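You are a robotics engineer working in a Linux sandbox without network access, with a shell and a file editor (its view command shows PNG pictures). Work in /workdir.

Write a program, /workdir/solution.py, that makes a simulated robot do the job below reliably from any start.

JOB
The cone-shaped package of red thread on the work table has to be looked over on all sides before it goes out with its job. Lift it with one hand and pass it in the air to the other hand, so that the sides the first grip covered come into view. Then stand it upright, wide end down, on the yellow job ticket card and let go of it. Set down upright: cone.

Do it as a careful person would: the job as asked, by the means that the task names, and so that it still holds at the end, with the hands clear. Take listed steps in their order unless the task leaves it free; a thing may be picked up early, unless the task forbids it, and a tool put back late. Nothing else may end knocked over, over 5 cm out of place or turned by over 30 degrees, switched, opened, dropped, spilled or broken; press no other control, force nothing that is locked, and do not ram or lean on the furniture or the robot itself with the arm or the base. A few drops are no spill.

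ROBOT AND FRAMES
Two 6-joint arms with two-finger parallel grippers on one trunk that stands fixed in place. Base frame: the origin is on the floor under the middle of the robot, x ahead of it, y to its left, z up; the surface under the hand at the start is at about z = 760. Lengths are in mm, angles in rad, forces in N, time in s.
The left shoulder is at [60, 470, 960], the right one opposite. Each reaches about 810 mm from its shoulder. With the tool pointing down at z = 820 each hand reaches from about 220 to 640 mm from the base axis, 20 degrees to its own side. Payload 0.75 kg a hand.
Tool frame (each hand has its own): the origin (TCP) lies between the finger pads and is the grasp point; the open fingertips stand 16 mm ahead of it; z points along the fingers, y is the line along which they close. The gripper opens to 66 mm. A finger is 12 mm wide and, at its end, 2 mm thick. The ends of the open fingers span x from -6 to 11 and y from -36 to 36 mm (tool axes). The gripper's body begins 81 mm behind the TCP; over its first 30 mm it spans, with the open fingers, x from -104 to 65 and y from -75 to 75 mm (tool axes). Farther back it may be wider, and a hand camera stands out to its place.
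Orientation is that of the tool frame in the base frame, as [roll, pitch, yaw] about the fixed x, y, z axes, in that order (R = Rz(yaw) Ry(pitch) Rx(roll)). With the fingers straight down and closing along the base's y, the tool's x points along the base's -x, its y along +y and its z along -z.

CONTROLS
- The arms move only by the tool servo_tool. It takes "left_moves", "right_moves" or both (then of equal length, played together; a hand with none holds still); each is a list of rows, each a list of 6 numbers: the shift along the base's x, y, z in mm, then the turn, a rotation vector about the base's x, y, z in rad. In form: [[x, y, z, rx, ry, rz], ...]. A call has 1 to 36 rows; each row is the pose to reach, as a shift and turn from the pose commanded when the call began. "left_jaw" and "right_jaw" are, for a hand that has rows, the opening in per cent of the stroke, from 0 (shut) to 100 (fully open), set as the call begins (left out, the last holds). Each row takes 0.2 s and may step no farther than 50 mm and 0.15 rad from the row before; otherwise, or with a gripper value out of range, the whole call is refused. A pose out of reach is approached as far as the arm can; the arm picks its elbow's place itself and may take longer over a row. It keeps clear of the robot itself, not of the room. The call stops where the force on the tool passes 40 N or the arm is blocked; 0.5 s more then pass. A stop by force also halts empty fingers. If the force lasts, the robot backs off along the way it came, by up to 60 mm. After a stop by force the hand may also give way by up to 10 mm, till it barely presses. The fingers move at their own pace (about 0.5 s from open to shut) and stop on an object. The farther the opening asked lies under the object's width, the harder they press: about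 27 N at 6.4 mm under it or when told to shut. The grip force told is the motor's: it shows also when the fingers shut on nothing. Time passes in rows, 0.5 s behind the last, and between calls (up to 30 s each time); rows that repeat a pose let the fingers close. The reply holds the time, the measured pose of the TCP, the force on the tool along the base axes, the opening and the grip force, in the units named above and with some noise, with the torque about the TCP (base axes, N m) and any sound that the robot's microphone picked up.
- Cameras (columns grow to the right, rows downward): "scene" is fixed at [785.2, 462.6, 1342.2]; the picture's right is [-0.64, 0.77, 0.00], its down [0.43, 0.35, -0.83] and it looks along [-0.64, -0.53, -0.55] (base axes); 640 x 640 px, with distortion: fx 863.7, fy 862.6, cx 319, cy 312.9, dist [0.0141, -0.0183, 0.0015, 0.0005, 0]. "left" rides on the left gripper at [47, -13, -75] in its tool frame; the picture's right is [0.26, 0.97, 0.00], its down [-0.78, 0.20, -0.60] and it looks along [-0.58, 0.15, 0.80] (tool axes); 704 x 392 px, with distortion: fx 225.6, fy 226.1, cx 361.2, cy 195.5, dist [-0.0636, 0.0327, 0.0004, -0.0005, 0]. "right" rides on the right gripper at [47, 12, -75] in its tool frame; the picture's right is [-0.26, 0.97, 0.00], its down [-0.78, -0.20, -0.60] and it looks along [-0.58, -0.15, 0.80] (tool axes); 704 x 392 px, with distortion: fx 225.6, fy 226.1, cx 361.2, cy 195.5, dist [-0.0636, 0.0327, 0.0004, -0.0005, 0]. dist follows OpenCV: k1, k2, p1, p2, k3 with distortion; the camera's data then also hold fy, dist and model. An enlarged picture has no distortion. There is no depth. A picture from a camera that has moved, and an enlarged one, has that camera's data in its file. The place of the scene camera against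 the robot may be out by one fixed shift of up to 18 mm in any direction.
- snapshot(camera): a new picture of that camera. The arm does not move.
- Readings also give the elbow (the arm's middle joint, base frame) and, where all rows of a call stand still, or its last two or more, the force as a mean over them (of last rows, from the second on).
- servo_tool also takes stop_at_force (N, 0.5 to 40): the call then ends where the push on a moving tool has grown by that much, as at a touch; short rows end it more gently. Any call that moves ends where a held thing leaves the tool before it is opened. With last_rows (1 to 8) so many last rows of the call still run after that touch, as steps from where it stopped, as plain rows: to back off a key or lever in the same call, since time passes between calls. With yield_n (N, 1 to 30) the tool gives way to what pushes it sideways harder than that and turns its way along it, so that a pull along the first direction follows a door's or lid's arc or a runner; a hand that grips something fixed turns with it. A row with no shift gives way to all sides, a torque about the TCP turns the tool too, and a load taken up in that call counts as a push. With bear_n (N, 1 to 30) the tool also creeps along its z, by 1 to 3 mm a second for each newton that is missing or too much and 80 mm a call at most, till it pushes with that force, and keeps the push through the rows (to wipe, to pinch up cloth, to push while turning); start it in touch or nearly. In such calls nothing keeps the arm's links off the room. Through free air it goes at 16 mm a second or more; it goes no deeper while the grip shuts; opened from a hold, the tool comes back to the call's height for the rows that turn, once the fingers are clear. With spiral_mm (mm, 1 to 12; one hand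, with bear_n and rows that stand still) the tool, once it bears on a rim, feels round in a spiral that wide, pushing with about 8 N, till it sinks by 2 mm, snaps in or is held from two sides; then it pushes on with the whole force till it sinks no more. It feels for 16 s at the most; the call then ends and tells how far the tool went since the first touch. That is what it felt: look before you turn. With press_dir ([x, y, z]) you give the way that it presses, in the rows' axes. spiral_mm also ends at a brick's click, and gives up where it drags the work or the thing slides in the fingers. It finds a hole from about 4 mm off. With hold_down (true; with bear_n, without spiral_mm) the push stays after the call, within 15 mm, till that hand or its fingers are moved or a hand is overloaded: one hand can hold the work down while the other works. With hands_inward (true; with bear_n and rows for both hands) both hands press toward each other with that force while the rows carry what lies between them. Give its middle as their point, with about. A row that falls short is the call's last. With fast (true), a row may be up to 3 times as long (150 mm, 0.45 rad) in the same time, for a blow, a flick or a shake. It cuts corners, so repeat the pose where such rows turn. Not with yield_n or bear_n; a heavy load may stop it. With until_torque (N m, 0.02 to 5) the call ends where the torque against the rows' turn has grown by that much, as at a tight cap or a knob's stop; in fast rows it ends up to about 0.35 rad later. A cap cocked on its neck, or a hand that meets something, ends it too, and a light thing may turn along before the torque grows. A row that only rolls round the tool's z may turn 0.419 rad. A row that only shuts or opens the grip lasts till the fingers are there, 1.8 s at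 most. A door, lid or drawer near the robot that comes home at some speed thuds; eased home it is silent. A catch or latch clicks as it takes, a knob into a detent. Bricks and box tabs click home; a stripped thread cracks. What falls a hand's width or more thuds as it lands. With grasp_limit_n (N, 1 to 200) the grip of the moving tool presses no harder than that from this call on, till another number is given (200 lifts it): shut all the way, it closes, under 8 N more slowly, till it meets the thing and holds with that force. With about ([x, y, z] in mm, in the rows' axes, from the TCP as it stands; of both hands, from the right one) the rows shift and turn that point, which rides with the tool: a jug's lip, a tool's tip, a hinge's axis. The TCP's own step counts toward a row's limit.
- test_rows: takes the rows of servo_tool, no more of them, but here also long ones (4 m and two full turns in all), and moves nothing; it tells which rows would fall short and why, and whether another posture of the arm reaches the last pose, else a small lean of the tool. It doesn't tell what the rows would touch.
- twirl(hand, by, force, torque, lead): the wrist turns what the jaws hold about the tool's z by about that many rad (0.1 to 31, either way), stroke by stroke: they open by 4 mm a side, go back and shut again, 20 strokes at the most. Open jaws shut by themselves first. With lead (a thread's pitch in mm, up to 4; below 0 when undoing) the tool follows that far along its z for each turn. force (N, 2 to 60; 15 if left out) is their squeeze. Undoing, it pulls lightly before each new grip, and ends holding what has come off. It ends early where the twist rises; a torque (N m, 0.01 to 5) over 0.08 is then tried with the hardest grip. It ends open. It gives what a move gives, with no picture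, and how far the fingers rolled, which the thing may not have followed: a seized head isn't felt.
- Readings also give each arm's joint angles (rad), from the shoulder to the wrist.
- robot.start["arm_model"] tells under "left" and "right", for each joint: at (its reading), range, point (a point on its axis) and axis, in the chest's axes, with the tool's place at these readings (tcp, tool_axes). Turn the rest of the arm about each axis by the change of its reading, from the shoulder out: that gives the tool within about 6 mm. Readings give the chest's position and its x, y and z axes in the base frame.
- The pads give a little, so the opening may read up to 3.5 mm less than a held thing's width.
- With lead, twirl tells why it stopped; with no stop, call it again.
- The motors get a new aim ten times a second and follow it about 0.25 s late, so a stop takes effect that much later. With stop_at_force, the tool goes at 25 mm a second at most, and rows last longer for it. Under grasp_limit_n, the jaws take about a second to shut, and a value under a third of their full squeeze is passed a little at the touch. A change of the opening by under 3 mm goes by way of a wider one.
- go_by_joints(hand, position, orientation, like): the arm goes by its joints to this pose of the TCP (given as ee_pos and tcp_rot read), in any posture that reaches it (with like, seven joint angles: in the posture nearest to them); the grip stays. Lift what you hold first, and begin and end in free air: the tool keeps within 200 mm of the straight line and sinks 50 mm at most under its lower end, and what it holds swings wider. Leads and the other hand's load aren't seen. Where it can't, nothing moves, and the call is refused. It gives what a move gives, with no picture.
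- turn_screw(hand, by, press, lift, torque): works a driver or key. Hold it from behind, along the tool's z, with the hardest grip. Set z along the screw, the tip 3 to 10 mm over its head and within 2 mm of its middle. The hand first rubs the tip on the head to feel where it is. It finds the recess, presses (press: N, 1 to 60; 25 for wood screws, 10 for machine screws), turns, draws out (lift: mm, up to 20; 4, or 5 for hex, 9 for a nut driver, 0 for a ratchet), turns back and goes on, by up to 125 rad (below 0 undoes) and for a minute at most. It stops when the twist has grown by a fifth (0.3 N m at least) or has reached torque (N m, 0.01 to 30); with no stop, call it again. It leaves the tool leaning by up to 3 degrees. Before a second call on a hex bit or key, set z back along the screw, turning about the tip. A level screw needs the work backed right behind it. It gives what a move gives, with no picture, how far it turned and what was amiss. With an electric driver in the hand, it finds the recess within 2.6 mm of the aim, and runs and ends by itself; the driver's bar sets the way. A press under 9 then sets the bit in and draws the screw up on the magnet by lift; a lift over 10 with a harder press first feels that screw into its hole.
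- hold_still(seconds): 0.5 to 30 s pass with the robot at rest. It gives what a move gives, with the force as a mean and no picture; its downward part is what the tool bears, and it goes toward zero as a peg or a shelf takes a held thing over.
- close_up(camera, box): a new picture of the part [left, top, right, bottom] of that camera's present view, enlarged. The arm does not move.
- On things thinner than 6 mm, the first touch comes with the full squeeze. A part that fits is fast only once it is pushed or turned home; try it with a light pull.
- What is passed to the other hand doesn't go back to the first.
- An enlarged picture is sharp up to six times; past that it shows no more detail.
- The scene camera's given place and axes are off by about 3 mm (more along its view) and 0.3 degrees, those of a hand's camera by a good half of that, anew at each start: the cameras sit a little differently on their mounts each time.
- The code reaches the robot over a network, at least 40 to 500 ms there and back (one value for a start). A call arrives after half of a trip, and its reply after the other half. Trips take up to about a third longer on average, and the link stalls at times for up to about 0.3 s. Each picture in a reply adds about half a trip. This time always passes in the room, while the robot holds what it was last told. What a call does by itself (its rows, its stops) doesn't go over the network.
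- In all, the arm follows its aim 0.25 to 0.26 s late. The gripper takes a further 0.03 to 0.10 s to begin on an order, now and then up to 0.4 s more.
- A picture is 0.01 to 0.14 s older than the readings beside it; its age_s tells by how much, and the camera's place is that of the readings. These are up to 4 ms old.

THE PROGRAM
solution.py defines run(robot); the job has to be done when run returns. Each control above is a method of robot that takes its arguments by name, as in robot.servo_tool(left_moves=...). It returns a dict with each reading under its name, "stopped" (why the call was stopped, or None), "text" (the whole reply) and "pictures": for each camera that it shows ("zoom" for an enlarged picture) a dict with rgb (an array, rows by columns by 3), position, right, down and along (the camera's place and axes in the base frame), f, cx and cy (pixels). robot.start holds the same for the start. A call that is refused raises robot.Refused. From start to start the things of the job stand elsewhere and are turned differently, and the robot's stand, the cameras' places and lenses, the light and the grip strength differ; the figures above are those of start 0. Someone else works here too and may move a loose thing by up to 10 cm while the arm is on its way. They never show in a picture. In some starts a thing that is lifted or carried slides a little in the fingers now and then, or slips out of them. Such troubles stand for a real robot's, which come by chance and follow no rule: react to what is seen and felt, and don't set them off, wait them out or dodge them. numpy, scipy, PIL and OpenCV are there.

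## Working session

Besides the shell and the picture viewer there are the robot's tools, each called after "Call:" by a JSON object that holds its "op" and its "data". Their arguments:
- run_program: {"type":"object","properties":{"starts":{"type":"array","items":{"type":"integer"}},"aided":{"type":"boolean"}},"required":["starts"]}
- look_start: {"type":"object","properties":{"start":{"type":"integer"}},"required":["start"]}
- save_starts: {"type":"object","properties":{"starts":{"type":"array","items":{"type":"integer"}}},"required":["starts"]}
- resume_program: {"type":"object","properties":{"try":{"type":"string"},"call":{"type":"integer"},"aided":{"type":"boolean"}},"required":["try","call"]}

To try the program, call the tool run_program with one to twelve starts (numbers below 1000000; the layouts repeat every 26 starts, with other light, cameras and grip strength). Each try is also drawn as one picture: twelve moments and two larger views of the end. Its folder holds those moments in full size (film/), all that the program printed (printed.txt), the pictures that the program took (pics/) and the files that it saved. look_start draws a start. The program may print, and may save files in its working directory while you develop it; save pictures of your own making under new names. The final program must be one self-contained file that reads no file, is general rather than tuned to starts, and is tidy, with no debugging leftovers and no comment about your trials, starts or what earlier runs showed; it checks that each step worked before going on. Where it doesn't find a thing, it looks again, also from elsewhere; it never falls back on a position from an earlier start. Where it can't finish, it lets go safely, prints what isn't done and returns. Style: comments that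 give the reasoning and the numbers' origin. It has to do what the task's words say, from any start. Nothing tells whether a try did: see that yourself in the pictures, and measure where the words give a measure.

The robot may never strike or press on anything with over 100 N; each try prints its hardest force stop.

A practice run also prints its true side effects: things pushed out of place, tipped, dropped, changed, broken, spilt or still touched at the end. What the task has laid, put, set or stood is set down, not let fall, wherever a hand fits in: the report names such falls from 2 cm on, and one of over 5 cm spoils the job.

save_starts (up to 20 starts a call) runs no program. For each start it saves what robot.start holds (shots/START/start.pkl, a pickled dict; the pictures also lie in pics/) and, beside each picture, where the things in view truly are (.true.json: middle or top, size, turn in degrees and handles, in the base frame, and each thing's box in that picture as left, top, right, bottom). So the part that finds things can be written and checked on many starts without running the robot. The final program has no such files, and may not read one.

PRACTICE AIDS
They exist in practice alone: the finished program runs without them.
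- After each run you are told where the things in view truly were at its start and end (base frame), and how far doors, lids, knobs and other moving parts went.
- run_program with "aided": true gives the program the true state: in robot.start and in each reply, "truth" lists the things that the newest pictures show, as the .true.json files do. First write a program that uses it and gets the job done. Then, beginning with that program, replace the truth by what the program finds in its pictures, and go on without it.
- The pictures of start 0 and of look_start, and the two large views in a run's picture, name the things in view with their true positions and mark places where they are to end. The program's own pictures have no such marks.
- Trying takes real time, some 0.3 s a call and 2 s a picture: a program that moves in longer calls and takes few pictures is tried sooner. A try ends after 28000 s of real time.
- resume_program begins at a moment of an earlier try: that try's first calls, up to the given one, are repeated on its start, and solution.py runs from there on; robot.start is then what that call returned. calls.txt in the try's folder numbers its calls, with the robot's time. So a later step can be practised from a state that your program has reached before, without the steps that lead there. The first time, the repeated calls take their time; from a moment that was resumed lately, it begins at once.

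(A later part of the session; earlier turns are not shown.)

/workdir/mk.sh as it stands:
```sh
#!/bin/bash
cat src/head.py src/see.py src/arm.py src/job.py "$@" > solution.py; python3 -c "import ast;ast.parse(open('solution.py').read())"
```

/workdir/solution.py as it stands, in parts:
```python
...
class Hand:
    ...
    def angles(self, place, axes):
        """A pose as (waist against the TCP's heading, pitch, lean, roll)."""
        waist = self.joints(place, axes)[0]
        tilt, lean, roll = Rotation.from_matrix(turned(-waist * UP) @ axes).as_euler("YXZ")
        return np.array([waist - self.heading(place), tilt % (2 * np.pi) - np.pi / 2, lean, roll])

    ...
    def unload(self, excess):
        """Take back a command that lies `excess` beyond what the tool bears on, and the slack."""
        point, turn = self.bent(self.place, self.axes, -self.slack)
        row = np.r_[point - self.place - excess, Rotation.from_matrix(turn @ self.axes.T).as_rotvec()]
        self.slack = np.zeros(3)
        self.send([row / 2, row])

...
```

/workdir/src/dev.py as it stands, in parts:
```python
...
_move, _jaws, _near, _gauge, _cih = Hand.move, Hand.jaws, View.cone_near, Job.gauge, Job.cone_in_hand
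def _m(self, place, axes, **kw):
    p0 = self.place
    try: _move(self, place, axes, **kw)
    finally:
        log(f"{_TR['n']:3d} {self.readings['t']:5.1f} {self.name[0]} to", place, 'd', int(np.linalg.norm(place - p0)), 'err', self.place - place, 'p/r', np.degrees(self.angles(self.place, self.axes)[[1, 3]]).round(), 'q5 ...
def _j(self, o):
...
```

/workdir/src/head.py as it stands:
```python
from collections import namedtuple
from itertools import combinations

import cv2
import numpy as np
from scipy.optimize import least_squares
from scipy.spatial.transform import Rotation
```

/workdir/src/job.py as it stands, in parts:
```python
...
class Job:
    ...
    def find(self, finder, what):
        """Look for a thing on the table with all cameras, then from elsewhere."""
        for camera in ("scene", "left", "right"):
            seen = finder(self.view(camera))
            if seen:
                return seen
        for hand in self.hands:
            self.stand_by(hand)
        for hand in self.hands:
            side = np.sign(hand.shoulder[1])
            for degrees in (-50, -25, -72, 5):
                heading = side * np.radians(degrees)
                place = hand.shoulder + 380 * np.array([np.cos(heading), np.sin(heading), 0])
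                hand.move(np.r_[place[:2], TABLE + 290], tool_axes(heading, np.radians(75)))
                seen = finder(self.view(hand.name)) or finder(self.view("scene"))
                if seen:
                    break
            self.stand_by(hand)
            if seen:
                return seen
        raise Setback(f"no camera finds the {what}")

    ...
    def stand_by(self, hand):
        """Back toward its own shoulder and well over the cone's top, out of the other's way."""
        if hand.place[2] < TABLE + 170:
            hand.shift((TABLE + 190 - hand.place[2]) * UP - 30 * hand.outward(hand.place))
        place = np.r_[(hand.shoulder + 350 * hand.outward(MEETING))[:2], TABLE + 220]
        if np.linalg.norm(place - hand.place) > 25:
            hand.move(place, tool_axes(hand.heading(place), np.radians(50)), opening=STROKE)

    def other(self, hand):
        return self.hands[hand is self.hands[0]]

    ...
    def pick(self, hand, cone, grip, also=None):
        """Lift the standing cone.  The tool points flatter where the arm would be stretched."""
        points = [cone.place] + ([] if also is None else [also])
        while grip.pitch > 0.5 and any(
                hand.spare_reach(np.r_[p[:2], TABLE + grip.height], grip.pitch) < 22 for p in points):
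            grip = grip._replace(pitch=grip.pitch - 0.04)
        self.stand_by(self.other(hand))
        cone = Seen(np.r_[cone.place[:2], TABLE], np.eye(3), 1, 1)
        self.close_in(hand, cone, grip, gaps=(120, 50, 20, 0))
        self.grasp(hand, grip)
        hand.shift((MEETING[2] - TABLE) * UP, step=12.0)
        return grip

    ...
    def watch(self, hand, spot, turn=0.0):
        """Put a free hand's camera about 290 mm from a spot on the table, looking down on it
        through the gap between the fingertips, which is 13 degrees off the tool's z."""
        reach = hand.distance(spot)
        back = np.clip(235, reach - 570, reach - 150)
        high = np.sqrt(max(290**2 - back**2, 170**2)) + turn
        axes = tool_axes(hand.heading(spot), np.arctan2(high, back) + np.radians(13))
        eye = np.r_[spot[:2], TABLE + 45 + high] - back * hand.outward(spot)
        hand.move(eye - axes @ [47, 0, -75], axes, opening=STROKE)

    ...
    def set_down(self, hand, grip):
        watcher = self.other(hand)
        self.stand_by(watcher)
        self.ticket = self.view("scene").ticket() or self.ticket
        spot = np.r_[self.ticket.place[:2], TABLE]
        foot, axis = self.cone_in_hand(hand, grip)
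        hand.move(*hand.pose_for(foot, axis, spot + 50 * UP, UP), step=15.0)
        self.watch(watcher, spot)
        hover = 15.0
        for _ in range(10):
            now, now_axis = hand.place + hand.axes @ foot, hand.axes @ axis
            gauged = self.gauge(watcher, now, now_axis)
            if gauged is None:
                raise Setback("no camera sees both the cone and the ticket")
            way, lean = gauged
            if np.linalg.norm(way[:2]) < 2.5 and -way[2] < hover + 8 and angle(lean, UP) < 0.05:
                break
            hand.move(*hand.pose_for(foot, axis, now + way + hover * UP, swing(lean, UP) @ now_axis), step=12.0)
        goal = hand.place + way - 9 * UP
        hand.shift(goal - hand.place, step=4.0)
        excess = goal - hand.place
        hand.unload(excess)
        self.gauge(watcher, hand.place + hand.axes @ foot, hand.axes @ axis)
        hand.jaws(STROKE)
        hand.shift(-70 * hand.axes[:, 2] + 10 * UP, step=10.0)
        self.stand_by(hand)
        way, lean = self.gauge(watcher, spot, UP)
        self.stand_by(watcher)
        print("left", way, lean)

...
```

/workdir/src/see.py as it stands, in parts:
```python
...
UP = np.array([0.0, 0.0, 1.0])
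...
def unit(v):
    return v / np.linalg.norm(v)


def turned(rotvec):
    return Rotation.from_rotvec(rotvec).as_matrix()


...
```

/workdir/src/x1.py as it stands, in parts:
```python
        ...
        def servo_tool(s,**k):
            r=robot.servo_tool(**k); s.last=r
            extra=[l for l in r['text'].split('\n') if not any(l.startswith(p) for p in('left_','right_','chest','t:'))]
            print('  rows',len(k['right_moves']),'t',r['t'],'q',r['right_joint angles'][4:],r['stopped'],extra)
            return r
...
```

```bash
cd /workdir; cat > src/arm.py <<'E'
# ----------------------------------------------------------------------------- moving
# Friction holds a joint still while its aim is within about this much (rad) of it: waist,
# shoulder, elbow, wrist, roll.  A little under what the readings show, so as not to overshoot.
DEAD_BAND = np.array([0.0025, 0.018, 0.009, 0.002, 0.0])
STROKE = 66.0


class Setback(Exception):
    """A step didn't work; the job can be taken up again from a new look."""


def tool_axes(heading, pitch, roll=0.0):
    """The tool pointing `pitch` under the level toward `heading`; with no roll its jaws close
    level and its camera is on the underside."""
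    return Rotation.from_euler("ZYZ", [heading, np.pi / 2 + pitch, roll]).as_matrix()


class Hand:
    """One arm.  Its tool is kept in the upright plane through the shoulder, so a pose is a place,
    a pitch and a roll.  The cone is round, so any heading will do; and only in that plane can
    the wrist pass through straight without the forearm having to flip."""

    def __init__(self, robot, name, readings):
        self.robot, self.name, self.readings = robot, name, readings
        model = robot.start["arm_model"][name]
        points = np.array(model["point"])
        self.shoulder = points[1] + robot.start["chest position"]
        self.links = np.linalg.norm(np.diff([*points[[1, 3, 5]], model["tcp"]], axis=0), axis=1)
        # For turning this class's joint angles into the robot's own.
        self.sense = np.array([np.sign(model["axis"][0][2]), 1, 1, 1, 1])
        self.zero = np.array(model["at"])[[0, 1, 3, 5, 6]] - self.sense * self.joints(*self.pose)
        self.aim = None                 # the joints as last commanded; None while not known
        self.slack = np.zeros(5)        # where in its dead band each joint's aim lies
        self.sag = np.zeros(5)          # what the aim has to lead by besides
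        self.holding = False

    # ---- readings and geometry
    @property
    def place(self):
        return np.array(self.readings[self.name + "_ee_pos"])

    @property
    def axes(self):
        return Rotation.from_euler("xyz", self.readings[self.name + "_tcp_rot"]).as_matrix()

    @property
    def width(self):
        return self.readings[self.name + "_gripper_width"]

    @property
    def pose(self):
        local = turned(-self.heading(self.place) * UP) @ self.axes
        return self.place, np.arctan2(-local[2, 2], local[0, 2]), np.arctan2(local[1, 0], local[1, 1])

    def heading(self, point):
        return np.arctan2(point[1] - self.shoulder[1], point[0] - self.shoulder[0])

    def distance(self, point):
        return np.linalg.norm((point - self.shoulder)[:2])

    def outward(self, point):
        return unit((point - self.shoulder) * [1, 1, 0])

    def wrist(self, place, pitch):
        """How far out from the shoulder and how far under it the wrist is."""
        return (np.array([self.distance(place), self.shoulder[2] - place[2]])
                - self.links[2] * np.array([np.cos(pitch), np.sin(pitch)]))

    def spare_reach(self, place, pitch):
        return self.links[:2].sum() - np.linalg.norm(self.wrist(place, pitch))

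    def joints(self, place, pitch, roll):
        """Waist, shoulder, elbow, wrist (these three count downward) and roll for a pose."""
        out, under = self.wrist(place, pitch)
        a, b = self.links[:2]
        c = np.clip(np.hypot(out, under), 20.0, a + b - 1.0)
        shoulder = np.arctan2(under, out) - np.arccos((a * a + c * c - b * b) / (2 * a * c))
        elbow = np.arccos((c * c - a * a - b * b) / (2 * a * b))
        return np.array([self.heading(place), shoulder, elbow, pitch - shoulder - elbow, roll])

    def tool(self, joints):
        slopes = np.cumsum(joints[1:4])
        out, under = self.links @ np.cos(slopes), self.links @ np.sin(slopes)
        place = self.shoulder + [out * np.cos(joints[0]), out * np.sin(joints[0]), -under]
        return place, tool_axes(joints[0], slopes[2], joints[4])

    def pose_for(self, inner_point, inner_axis, point, axis, with_roll=True):
        """The pose that brings a point and a direction of the tool frame onto given ones."""
        place = point
        for _ in range(3):      # the heading is the TCP's, which depends a little on the answer
            heading = self.heading(place)
            want = turned(-heading * UP) @ axis
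            aside = np.clip(want[1] / np.hypot(*inner_axis[:2]), -1, 1)
            roll = (np.arctan2(inner_axis[1], -inner_axis[0]) - np.arcsin(aside)) * with_roll
            rolled = turned(roll * UP) @ inner_axis
            pitch = np.arctan2(want[0], want[2]) + np.arctan2(-rolled[2], -rolled[0])
            place = point - tool_axes(heading, pitch, roll) @ inner_point
        return place, pitch, roll

    # ---- commands
    def take_aim(self):
        """Rows count from the pose last commanded, which no reading gives.  Going by the joints
        to where the hand already is makes it known."""
        joints = self.joints(*self.pose) + self.sag
        place, axes = self.tool(joints)
        like = np.insert(self.zero + self.sense * joints, [2, 3], 0.0)
        self.readings.update(self.robot.go_by_joints(
            hand=self.name, position=place.tolist(), like=like.tolist(),
            orientation=Rotation.from_matrix(axes).as_euler("xyz").tolist()))
        self.aim, self.slack = joints, np.zeros(5)

    def play(self, aims, opening=None):
        """Command these joint aims as rows.  Raises Setback if the arm is stopped or the cone gone."""
        path = [self.aim]
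        for aim in aims:        # a row may step 50 mm and 0.15 rad
            shift = np.linalg.norm(self.tool(aim)[0] - self.tool(path[-1])[0])
            step = aim - path[-1]
            turn = abs(step[0]) + abs(step[1:4].sum()) + abs(step[4])
            path += list(np.linspace(path[-1], aim, int(max(shift / 45, turn / 0.14)) + 2)[1:])
        order = {} if opening is None else {self.name + "_jaw": min(100 * opening / STROKE, 100.0)}
        for first in range(0, len(path) - 1, 36):
            (start, start_axes), *poses = [self.tool(q) for q in path[first:first + 37]]
            order[self.name + "_moves"] = [
                np.r_[place - start, Rotation.from_matrix(axes @ start_axes.T).as_rotvec()].tolist()
                for place, axes in poses]
            reply = self.robot.servo_tool(**order)
            self.readings.update(reply)
            self.aim = path[first + len(poses)]
            fault = reply["stopped"] or ("out of reach" in reply["text"] and "a pose is out of reach")
            if fault:           # the rows ended somewhere on the way
                self.aim = self.joints(*self.pose) + self.sag + self.slack
                self.lost_aim = True
            if self.holding and self.width < 20:        # even the nose is 27 mm thick
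                self.holding = False
                raise Setback(f"the cone has slipped out of the {self.name} hand")
            if fault:
                raise Setback(f"the {self.name} hand was stopped: {fault}")

    def move(self, place, pitch, roll=0.0, step=30.0, opening=None, free=True):
        """Go straight to a pose, at `step` mm a row.  What is left over after a `free` move, one
        that touches nothing, is put down to sag and made up for from then on."""
        start, goal = np.hstack(self.pose), np.r_[place, pitch, roll]
        count = int(max(np.linalg.norm((goal - start)[:3]) / step, np.abs(goal - start)[3:].sum() / 0.11))
        path = [self.joints(p[:3], p[3], p[4]) for p in np.linspace(start, goal, count + 2)]
        aims = []
        for before, joints in zip(path, path[1:]):
            # A joint that turns round has its aim carried across the dead band at once; one that
            # hardly moves (under 5 mrad at the shoulder) only part of the way.
            self.slack = np.clip(self.slack + 8 * (joints - before), -DEAD_BAND, DEAD_BAND)
            aims.append(joints + self.sag + self.slack)
        self.play(aims + aims[-1:], opening)
        if free:
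            self.sag = np.clip(self.aim - self.joints(*self.pose) - self.slack, -0.05, 0.05)

    def shift(self, by, **how):
        place, pitch, roll = self.pose
        self.move(place + by, pitch, roll, **how)

    def relax(self):
        """Stay where it is, but push no more on what it touches."""
        self.slack = np.zeros(5)
        self.play(np.linspace(self.aim, self.joints(*self.pose) + self.sag, 3)[1:])

    def jaws(self, opening):
        self.holding = self.holding and opening == 0
        self.play([self.aim] * 4, opening)

E
python3 - <<'E'
import re
s=open('src/arm.py').read()
s=s.replace("""        self.aim = None                 # the joints as last commanded; None while not known
""","""        self.aim = self.joints(*self.pose)      # the joints as last commanded
        self.lost_aim = True            # ... and whether that is only a guess
""").replace("self.aim, self.slack = joints, np.zeros(5)","self.aim, self.slack, self.lost_aim = joints, np.zeros(5), False")
open('src/arm.py','w').write(s)
s=open('src/job.py').read()
s=s.replace("""        place = np.r_[(hand.shoulder + 350""","""        if hand.lost_aim:
            hand.take_aim()
        place = np.r_[(hand.shoulder + 350""")
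s=s.replace("hand.move(place, tool_axes(hand.heading(place), np.radians(50)), opening=STROKE)","hand.move(place, np.radians(50), opening=STROKE)")
s=s.replace("tool_axes(heading, np.radians(75))","np.radians(75)")
s=s.replace("""        axes = tool_axes(hand.heading(spot), np.arctan2(high, back) + np.radians(13))
""","""        pitch = np.arctan2(high, back) + np.radians(13)
""").replace("hand.move(eye - axes @ [47, 0, -75], axes, opening=STROKE)","hand.move(eye - tool_axes(hand.heading(spot), pitch) @ [47, 0, -75], pitch, opening=STROKE)")
s=s.replace("""        hand.shift(goal - hand.place, step=4.0)
        excess = goal - hand.place
        hand.unload(excess)
""","""        hand.shift(goal - hand.place, step=4.0, free=False)
        hand.relax()
""")
s=s.replace("""        self.stand_by(self.other(hand))
        cone = Seen""","""        self.stand_by(self.other(hand))
        if hand.lost_aim:
            hand.take_aim()
        cone = Seen""")
open('src/job.py','w').write(s)
s=open('src/dev.py').read()
s=s.replace("def _m(self, place, axes, **kw):","def _m(self, place, *a, **kw):").replace("_move(self, place, axes, **kw)","_move(self, place, *a, **kw)").replace("np.degrees(self.angles(self.place, self.axes)[[1, 3]]).round(), 'q5', round(self.readings[self.name + '_joint angles'][4], 1),","np.degrees(self.pose[1:]).round(), 'sag', (1000*self.sag[:4]).round().astype(int),")
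open('src/dev.py','w').write(s)
E
./mk.sh src/dev.py
```

```text
(no output)
```

Call:
{"op": "run_program", "data": {"starts": [10], "aided": true}}

```text
start 10: the program ran to its end; ended at 65 s after 63 calls; force stops 0; side effects: none; picture: runs/008_start10/film.png
truly, at the start (base frame, mm): cone of thread middle [464.0, 107.0, 818.0], turned -1.0 degrees; job ticket middle [548.0, -15.0, 760.0], turned -97.0 degrees; collar pattern middle [651.0, 240.0, 760.0], turned 91.0 degrees; pattern weight middle [660.0, 415.0, 780.0], turned 170.0 degrees
truly, at the end (base frame, mm): cone of thread middle [553.0, -15.0, 819.0], turned -14.0 degrees; job ticket middle [548.0, -15.0, 760.0], turned -97.0 degrees; collar pattern middle [651.0, 240.0, 760.0], turned 91.0 degrees
truly, parts that move: tare key slides from 0 (shut) to 2 (open) mm: -0 at the start, -0 to -0 on the way, -0 at the end; scale power key slides from 0 (shut) to 2 (open) mm: -0 at the start, -0 to -0 on the way, -0 at the end
left [-5.6  1.   0.1] [-0.  0.  1.]
```

```bash
cd /workdir; ls; ls runs; cat src/head.py src/see.py
```

```text
clr.py
clr2.py
col.py
grip.py
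lag.py
mk.sh
mont.py
ov.py
pics
plat.py
prof.py
runs
shots
solution.py
src
start0
summ.py
t2.py
t3.py
t4.py
tsee.py
003_start10
004_start10
005_start10
005_start13
005_start17
005_start20
005_start24
005_start6
006_start10
007_start10
008_start10
from collections import namedtuple
from itertools import combinations

import cv2
import numpy as np
from scipy.optimize import least_squares
from scipy.spatial.transform import Rotation

# ----------------------------------------------------------------------------- the things
TABLE = 760.0                       # height of the table top (from the job's description)
UP = np.array([0.0, 0.0, 1.0])
# The cone as (height over its foot, radius), measured in an enlarged picture: the red winding
# and the white nose of the tube above it.  The tube's white rim below has a radius of 31.
WINDING = [(9.5, 30.3), (13.6, 33.7), (98.5, 22.8), (103.9, 15.5)]
NOSE = [(103.9, 15.5), (117.0, 13.5)]
TAPER = np.arctan2(33.7 - 22.8, 98.5 - 13.6)


def rings(profile):
    turn = np.linspace(0, 2 * np.pi, 48, endpoint=False)
    return np.vstack([np.c_[r * np.cos(turn), r * np.sin(turn), h + 0 * turn] for h, r in profile])


CONE_SHAPE, NOSE_SHAPE = rings(WINDING), rings(NOSE)
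TICKET_SHAPE = np.array([[x * 63.5, y * 38.0, 0.0] for x in (-1, 1) for y in (-1, 1)])  # 5 x 3 inch

# A thing as one picture shows it: `place` is the middle of the cone's foot or of the ticket,
# `axes` its rotation (z along the cone's axis or the ticket's normal), `score` how well it
# fits (1 at best), and `share` how much of it is in sight.
Seen = namedtuple("Seen", "place axes score share")


def unit(v):
    return v / np.linalg.norm(v)


def turned(rotvec):
    return Rotation.from_rotvec(rotvec).as_matrix()


def angle(a, b):
    return float(np.arccos(np.clip(unit(a) @ unit(b), -1, 1)))


def swing(a, b):
    """The shortest rotation that takes direction a to direction b."""
    normal = np.cross(a, b)
    return turned(normal / max(np.linalg.norm(normal), 1e-9) * angle(a, b))


def cone_width(height):
    return 2 * float(np.interp(height, *zip(*WINDING)))


def in_work_area(point):
    """Ahead of the trunk and within what the two arms can reach."""
    return 200 < point[0] < 850 and abs(point[1]) < 900


# ----------------------------------------------------------------------------- seeing
def hull_distance(points, corners):
    """Signed distance (positive outside) of 2-D points from the corners' convex hull."""
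    start = corners[cv2.convexHull(corners.astype(np.float32), returnPoints=False)[:, 0]]
    side = np.roll(start, -1, axis=0) - start
    normal = np.c_[side[:, 1], -side[:, 0]] / np.maximum(np.linalg.norm(side, axis=1), 1e-9)[:, None]
    return (points @ normal.T - (start * normal).sum(1)).max(1)


class View:
    """One picture: finds the cone and the ticket by fitting their known outlines to it."""

    def __init__(self, picture, fixed):
        self.eye = np.array(picture["position"], float)
        self.axes = np.array([picture[k] for k in ("right", "down", "along")], float)
        self.f = picture["f"]
        self.lens = np.array([[self.f, 0, picture["cx"]],
                              [0, picture.get("fy", self.f), picture["cy"]], [0, 0, 1]])
        self.dist = np.array(picture.get("dist", np.zeros(5)), float)
        # How far the camera's told pose may be out, in rad and in mm of the table's height:
        # the scene camera by 0.3 degrees and a shift, a hand's camera by 2 to 6 degrees.
        self.sd_turn, self.sd_height = (0.01, 10.0) if fixed else (0.07, 20.0)
        rgb = cv2.GaussianBlur(np.asarray(picture["rgb"], np.float32), (0, 0), 0.7)
        # Table, walls and floor are near grey, so the bright dull pixels give the light's colour.
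        some = rgb[::4, ::4].reshape(-1, 3)
        top = some.max(1)
        dull = some[(some.min(1) > 0.62 * top) & (top > 70) & (top < 250)]
        white = np.median(dull, axis=0) if len(dull) > 50 else np.full(3, 150.0)
        r, g, b = np.moveaxis(rgb * (white.mean() / white).astype(np.float32), 2, 0)
        # The thread has three times as much red as green or blue; wood and the manila patterns
        # have far less, and orange things lack the blue.
        self.redness = r - (g + b) / 2
        self.red = (r > 1.7 * np.maximum(g, b)) & (self.redness > 18) & (g - b < 0.2 * (r - b))
        # (r - g) / (r - b) is under 0.2 on the ticket, even overexposed, and over 0.4 on manila.
        self.yellowness = g - b - 1.2 * np.maximum(r - g, 0)
        self.yellow = (b < 0.84 * g) & (r - g < 0.29 * (r - b)) & (g < 1.15 * r) & (g > 80)
        # What may stand in front of a thing: the black robot, and the cone before the ticket.
        self.in_front = (np.maximum(r, g) < 0.5 * white.mean()) | self.red

    def flat(self, points):
        """Points of the base frame in an ideal picture (pixels from the optical axis)."""
        q = (points - self.eye) @ self.axes.T
        return self.f * q[:, :2] / np.maximum(q[:, 2:], 10.0)

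    def pixels(self, points):
        rays = np.c_[np.clip(self.flat(points) / self.f, -1.8, 1.8), np.ones(len(points))]
        return cv2.projectPoints(rays, np.zeros(3), np.zeros(3), self.lens, self.dist)[0][:, 0]

    def undistorted(self, pixels):
        pixels = np.asarray(pixels, float).reshape(-1, 1, 2)
        return self.f * cv2.undistortPoints(pixels, self.lens, self.dist)[:, 0]

    def on_level(self, flat, height):
        """Where the rays through ideal picture points meet a level plane; None if one doesn't."""
        rays = np.c_[flat / self.f, np.ones(len(flat))] @ self.axes
        reach = (height - self.eye[2]) / np.minimum(rays[:, 2], -1e-9)
        return self.eye + reach[:, None] * rays if ((0 < reach) & (reach < 3000)).all() else None

    def cover(self, points):
        """The mask of the points' convex outline, and its whole area, in the picture or not."""
        hull = cv2.convexHull(self.pixels(points).round().astype(np.int32))
        mask = cv2.fillConvexPoly(np.zeros(self.red.shape, np.uint8), hull, 1)
        return mask > 0, max(cv2.contourArea(hull), 1.0)

    @staticmethod
    def blobs(mask, most):
        """The largest patches of a mask; parts split by a thin line or by print count as one."""
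        mask = cv2.morphologyEx(mask.astype(np.uint8), cv2.MORPH_OPEN, np.ones((3, 3), np.uint8))
        count, labels = cv2.connectedComponents(cv2.dilate(mask, np.ones((5, 5), np.uint8)))
        areas = np.bincount(labels[mask > 0], minlength=count)
        return [(labels == k) & (mask > 0) for k in np.argsort(-areas)[:most] if areas[k] > 120]

    def outline(self, blob, colour):
        """Sub-pixel points round a patch, and which of them border on something in front."""
        contours = cv2.findContours(blob.astype(np.uint8), cv2.RETR_EXTERNAL, cv2.CHAIN_APPROX_NONE)[0]
        points = np.vstack(contours)[:, 0]
        points = points[((points > 4) & (points < np.array(blob.shape[::-1]) - 5)).all(1)]
        points = points[::1 + len(points) // 300]
        if len(points) < 20:
            return None
        slope = np.gradient(cv2.GaussianBlur(blob.astype(np.float32), (0, 0), 2.0))
        normal = -np.stack([s[points[:, 1], points[:, 0]] for s in slope[::-1]], axis=1)
        normal /= np.maximum(np.linalg.norm(normal, axis=1, keepdims=True), 1e-9)
        steps = np.arange(-4, 4.1, 0.5)
        line = (points[:, None] + steps[None, :, None] * normal[:, None]).astype(np.float32)
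        level = cv2.remap(colour, line[..., 0], line[..., 1], cv2.INTER_LINEAR)
        inner, outer = level[:, :5].max(1), level[:, -2:].mean(1)
        # The edge is where the colour has fallen half way, whatever the blur.
        above = level - (inner + outer)[:, None] / 2
        last = np.minimum(len(steps) - 1 - np.argmax(above[:, ::-1] > 0, axis=1), len(steps) - 2)
        a, b = (above[np.arange(len(points)), last + k] for k in (0, 1))
        edge = points + normal * (steps[last] + 0.5 * a / np.maximum(a - b, 1e-3))[:, None]
        within, beyond = (tuple(line[:, k].round().astype(int).T[::-1]) for k in (0, -1))
        good = blob[within] & ~blob[beyond] & (inner - outer > 10) & (b <= 0)
        if good.sum() < 20:
            return None
        return self.undistorted(edge[good]), self.in_front[beyond][good]

    def fit(self, blob, outline, shape, place, axes, sd_place, sd_turn):
        """Move a shape from a guess, held by the given spreads, till it matches the outline."""
        edge, maybe_cut = outline
        spread = np.r_[sd_place, sd_turn]
        weight = np.sqrt(40 / len(edge)) / 0.5      # worth about 40 points good to half a pixel
        outermost = hull_distance(edge, edge) > -2.0

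        def placed(points, x):
            return place + x[:3] + points @ (turned(x[3:]) @ axes).T

        def nose_in_front(x):
            over = (turned(x[3:]) @ axes)[:, 2] @ (self.eye - place - x[:3])
            return shape is CONE_SHAPE and over > NOSE[0][0]

        def misfit(x, tolerance, used, nose):
            out = hull_distance(edge, self.flat(placed(shape, x)))
            if nose:
                out = np.maximum(out, -hull_distance(edge, self.flat(placed(NOSE_SHAPE, x))))
            # No colour can lie outside the outline, but anything in front may cut into it.
            cut = np.where(maybe_cut, 0.3, 1.0) * out / np.sqrt(1 + (out / tolerance) ** 2)
            spill = out / (1 + (out / (2 * tolerance)) ** 2) ** 0.25
            return np.r_[weight * used * np.where(out < 0, cut, spill), x / spread]

        x = np.zeros(6)
        for tolerance, fine in ((20.0, False), (4.0, False), (3.0, True), (1.0, True)):
            x = least_squares(misfit, x, x_scale=[1] * 3 + [0.02] * 3, max_nfev=20, ftol=1e-4,
                              args=(tolerance, outermost | fine, fine and nose_in_front(x))).x
        # A good fit holds the whole patch, has no background inside, and stays near the guess.
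        cover, area = self.cover(placed(shape, x))
        if nose_in_front(x):
            hidden = cover & self.cover(placed(NOSE_SHAPE, x))[0]
            cover, area = cover & ~hidden, max(area - hidden.sum(), 1.0)
        held = (blob & cover).sum()
        score = held / blob.sum() * held / max((cover & (blob | ~self.in_front)).sum(), 1)
        score -= 0.01 * np.sum((x / spread) ** 2)
        return Seen(place + x[:3], turned(x[3:]) @ axes, score, held / area)

    def cone_near(self, place, axes, sd_place=25.0, sd_turn=0.1):
        """The cone where it is expected, also in a hand and in the air; None if it isn't there."""
        zone = self.cover(place + CONE_SHAPE @ axes.T)[0]
        parts = [b for b in self.blobs(self.red, 5) if (b & zone).any()]
        outline = parts and self.outline(np.any(parts, axis=0), self.redness)
        if not outline:
            return None
        return best_of([self.fit(np.any(parts, axis=0), outline, CONE_SHAPE, place, axes,
                                 [sd_place] * 3, [sd_turn] * 3)], share=0.35)

    def cone_on_table(self):
        """The cone anywhere on the table, standing or lying; None if it isn't in the picture."""
        spread = [60, 60, self.sd_height]
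        fits = []
        for blob in self.blobs(self.red, 3):
            outline = self.outline(blob, self.redness)
            # The winding's middle is 53 mm up the axis, where it has a radius of 29.
            centre = self.undistorted(np.argwhere(blob).mean(0)[::-1])
            standing, lying = self.on_level(centre, TABLE + 53), self.on_level(centre, TABLE + 29)
            if outline is None or standing is None or not in_work_area(standing[0]):
                continue
            fits.append(self.fit(blob, outline, CONE_SHAPE, standing[0] - 53 * UP, np.eye(3),
                                 spread, [self.sd_turn] * 3))
            if fits[-1].score > 0.9:
                continue
            for heading in np.arange(6) * np.pi / 3:
                axes = turned(heading * UP) @ turned([0, np.pi / 2 + TAPER, 0])
                fits.append(self.fit(blob, outline, CONE_SHAPE, lying[0] - 53 * axes[:, 2], axes,
                                     spread, [self.sd_turn + 0.02] * 2 + [1.0]))
        return best_of(fits, share=0.55)

    def ticket(self):
        """The ticket anywhere on the table, also partly hidden; None if it isn't in the picture."""
        fits = []
        parts = self.blobs(self.yellow, 4)
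        # The cone in front of it may cut the ticket in two.
        for blob in parts + [a | b for a, b in combinations(parts[:3], 2)]:
            outline = self.outline(blob, self.yellowness)
            rim = outline and self.on_level(outline[0], TABLE)
            if rim is None or not in_work_area(rim.mean(0)):
                continue
            centre, sides, degrees = cv2.minAreaRect(rim[:, :2].astype(np.float32))
            if not 60 < max(sides) < 220:
                continue
            heading = np.radians(degrees + (90 if sides[0] < sides[1] else 0))
            for axes in turned(heading * UP), turned((heading + np.pi / 2) * UP):
                fits.append(self.fit(blob, outline, TICKET_SHAPE, np.r_[centre, TABLE], axes,
                                     [60, 60, self.sd_height], [self.sd_turn] * 2 + [1.0]))
                if fits[-1].score > 0.9:
                    break
        return best_of(fits, share=0.35)


def best_of(fits, share):
    """The best fit that shows at least that share of the thing.  True ones score over 0.85."""
    return max((f for f in fits if f.score > 0.75 and f.share > share),
               key=lambda f: f.score + 0.1 * f.share, default=None)
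```

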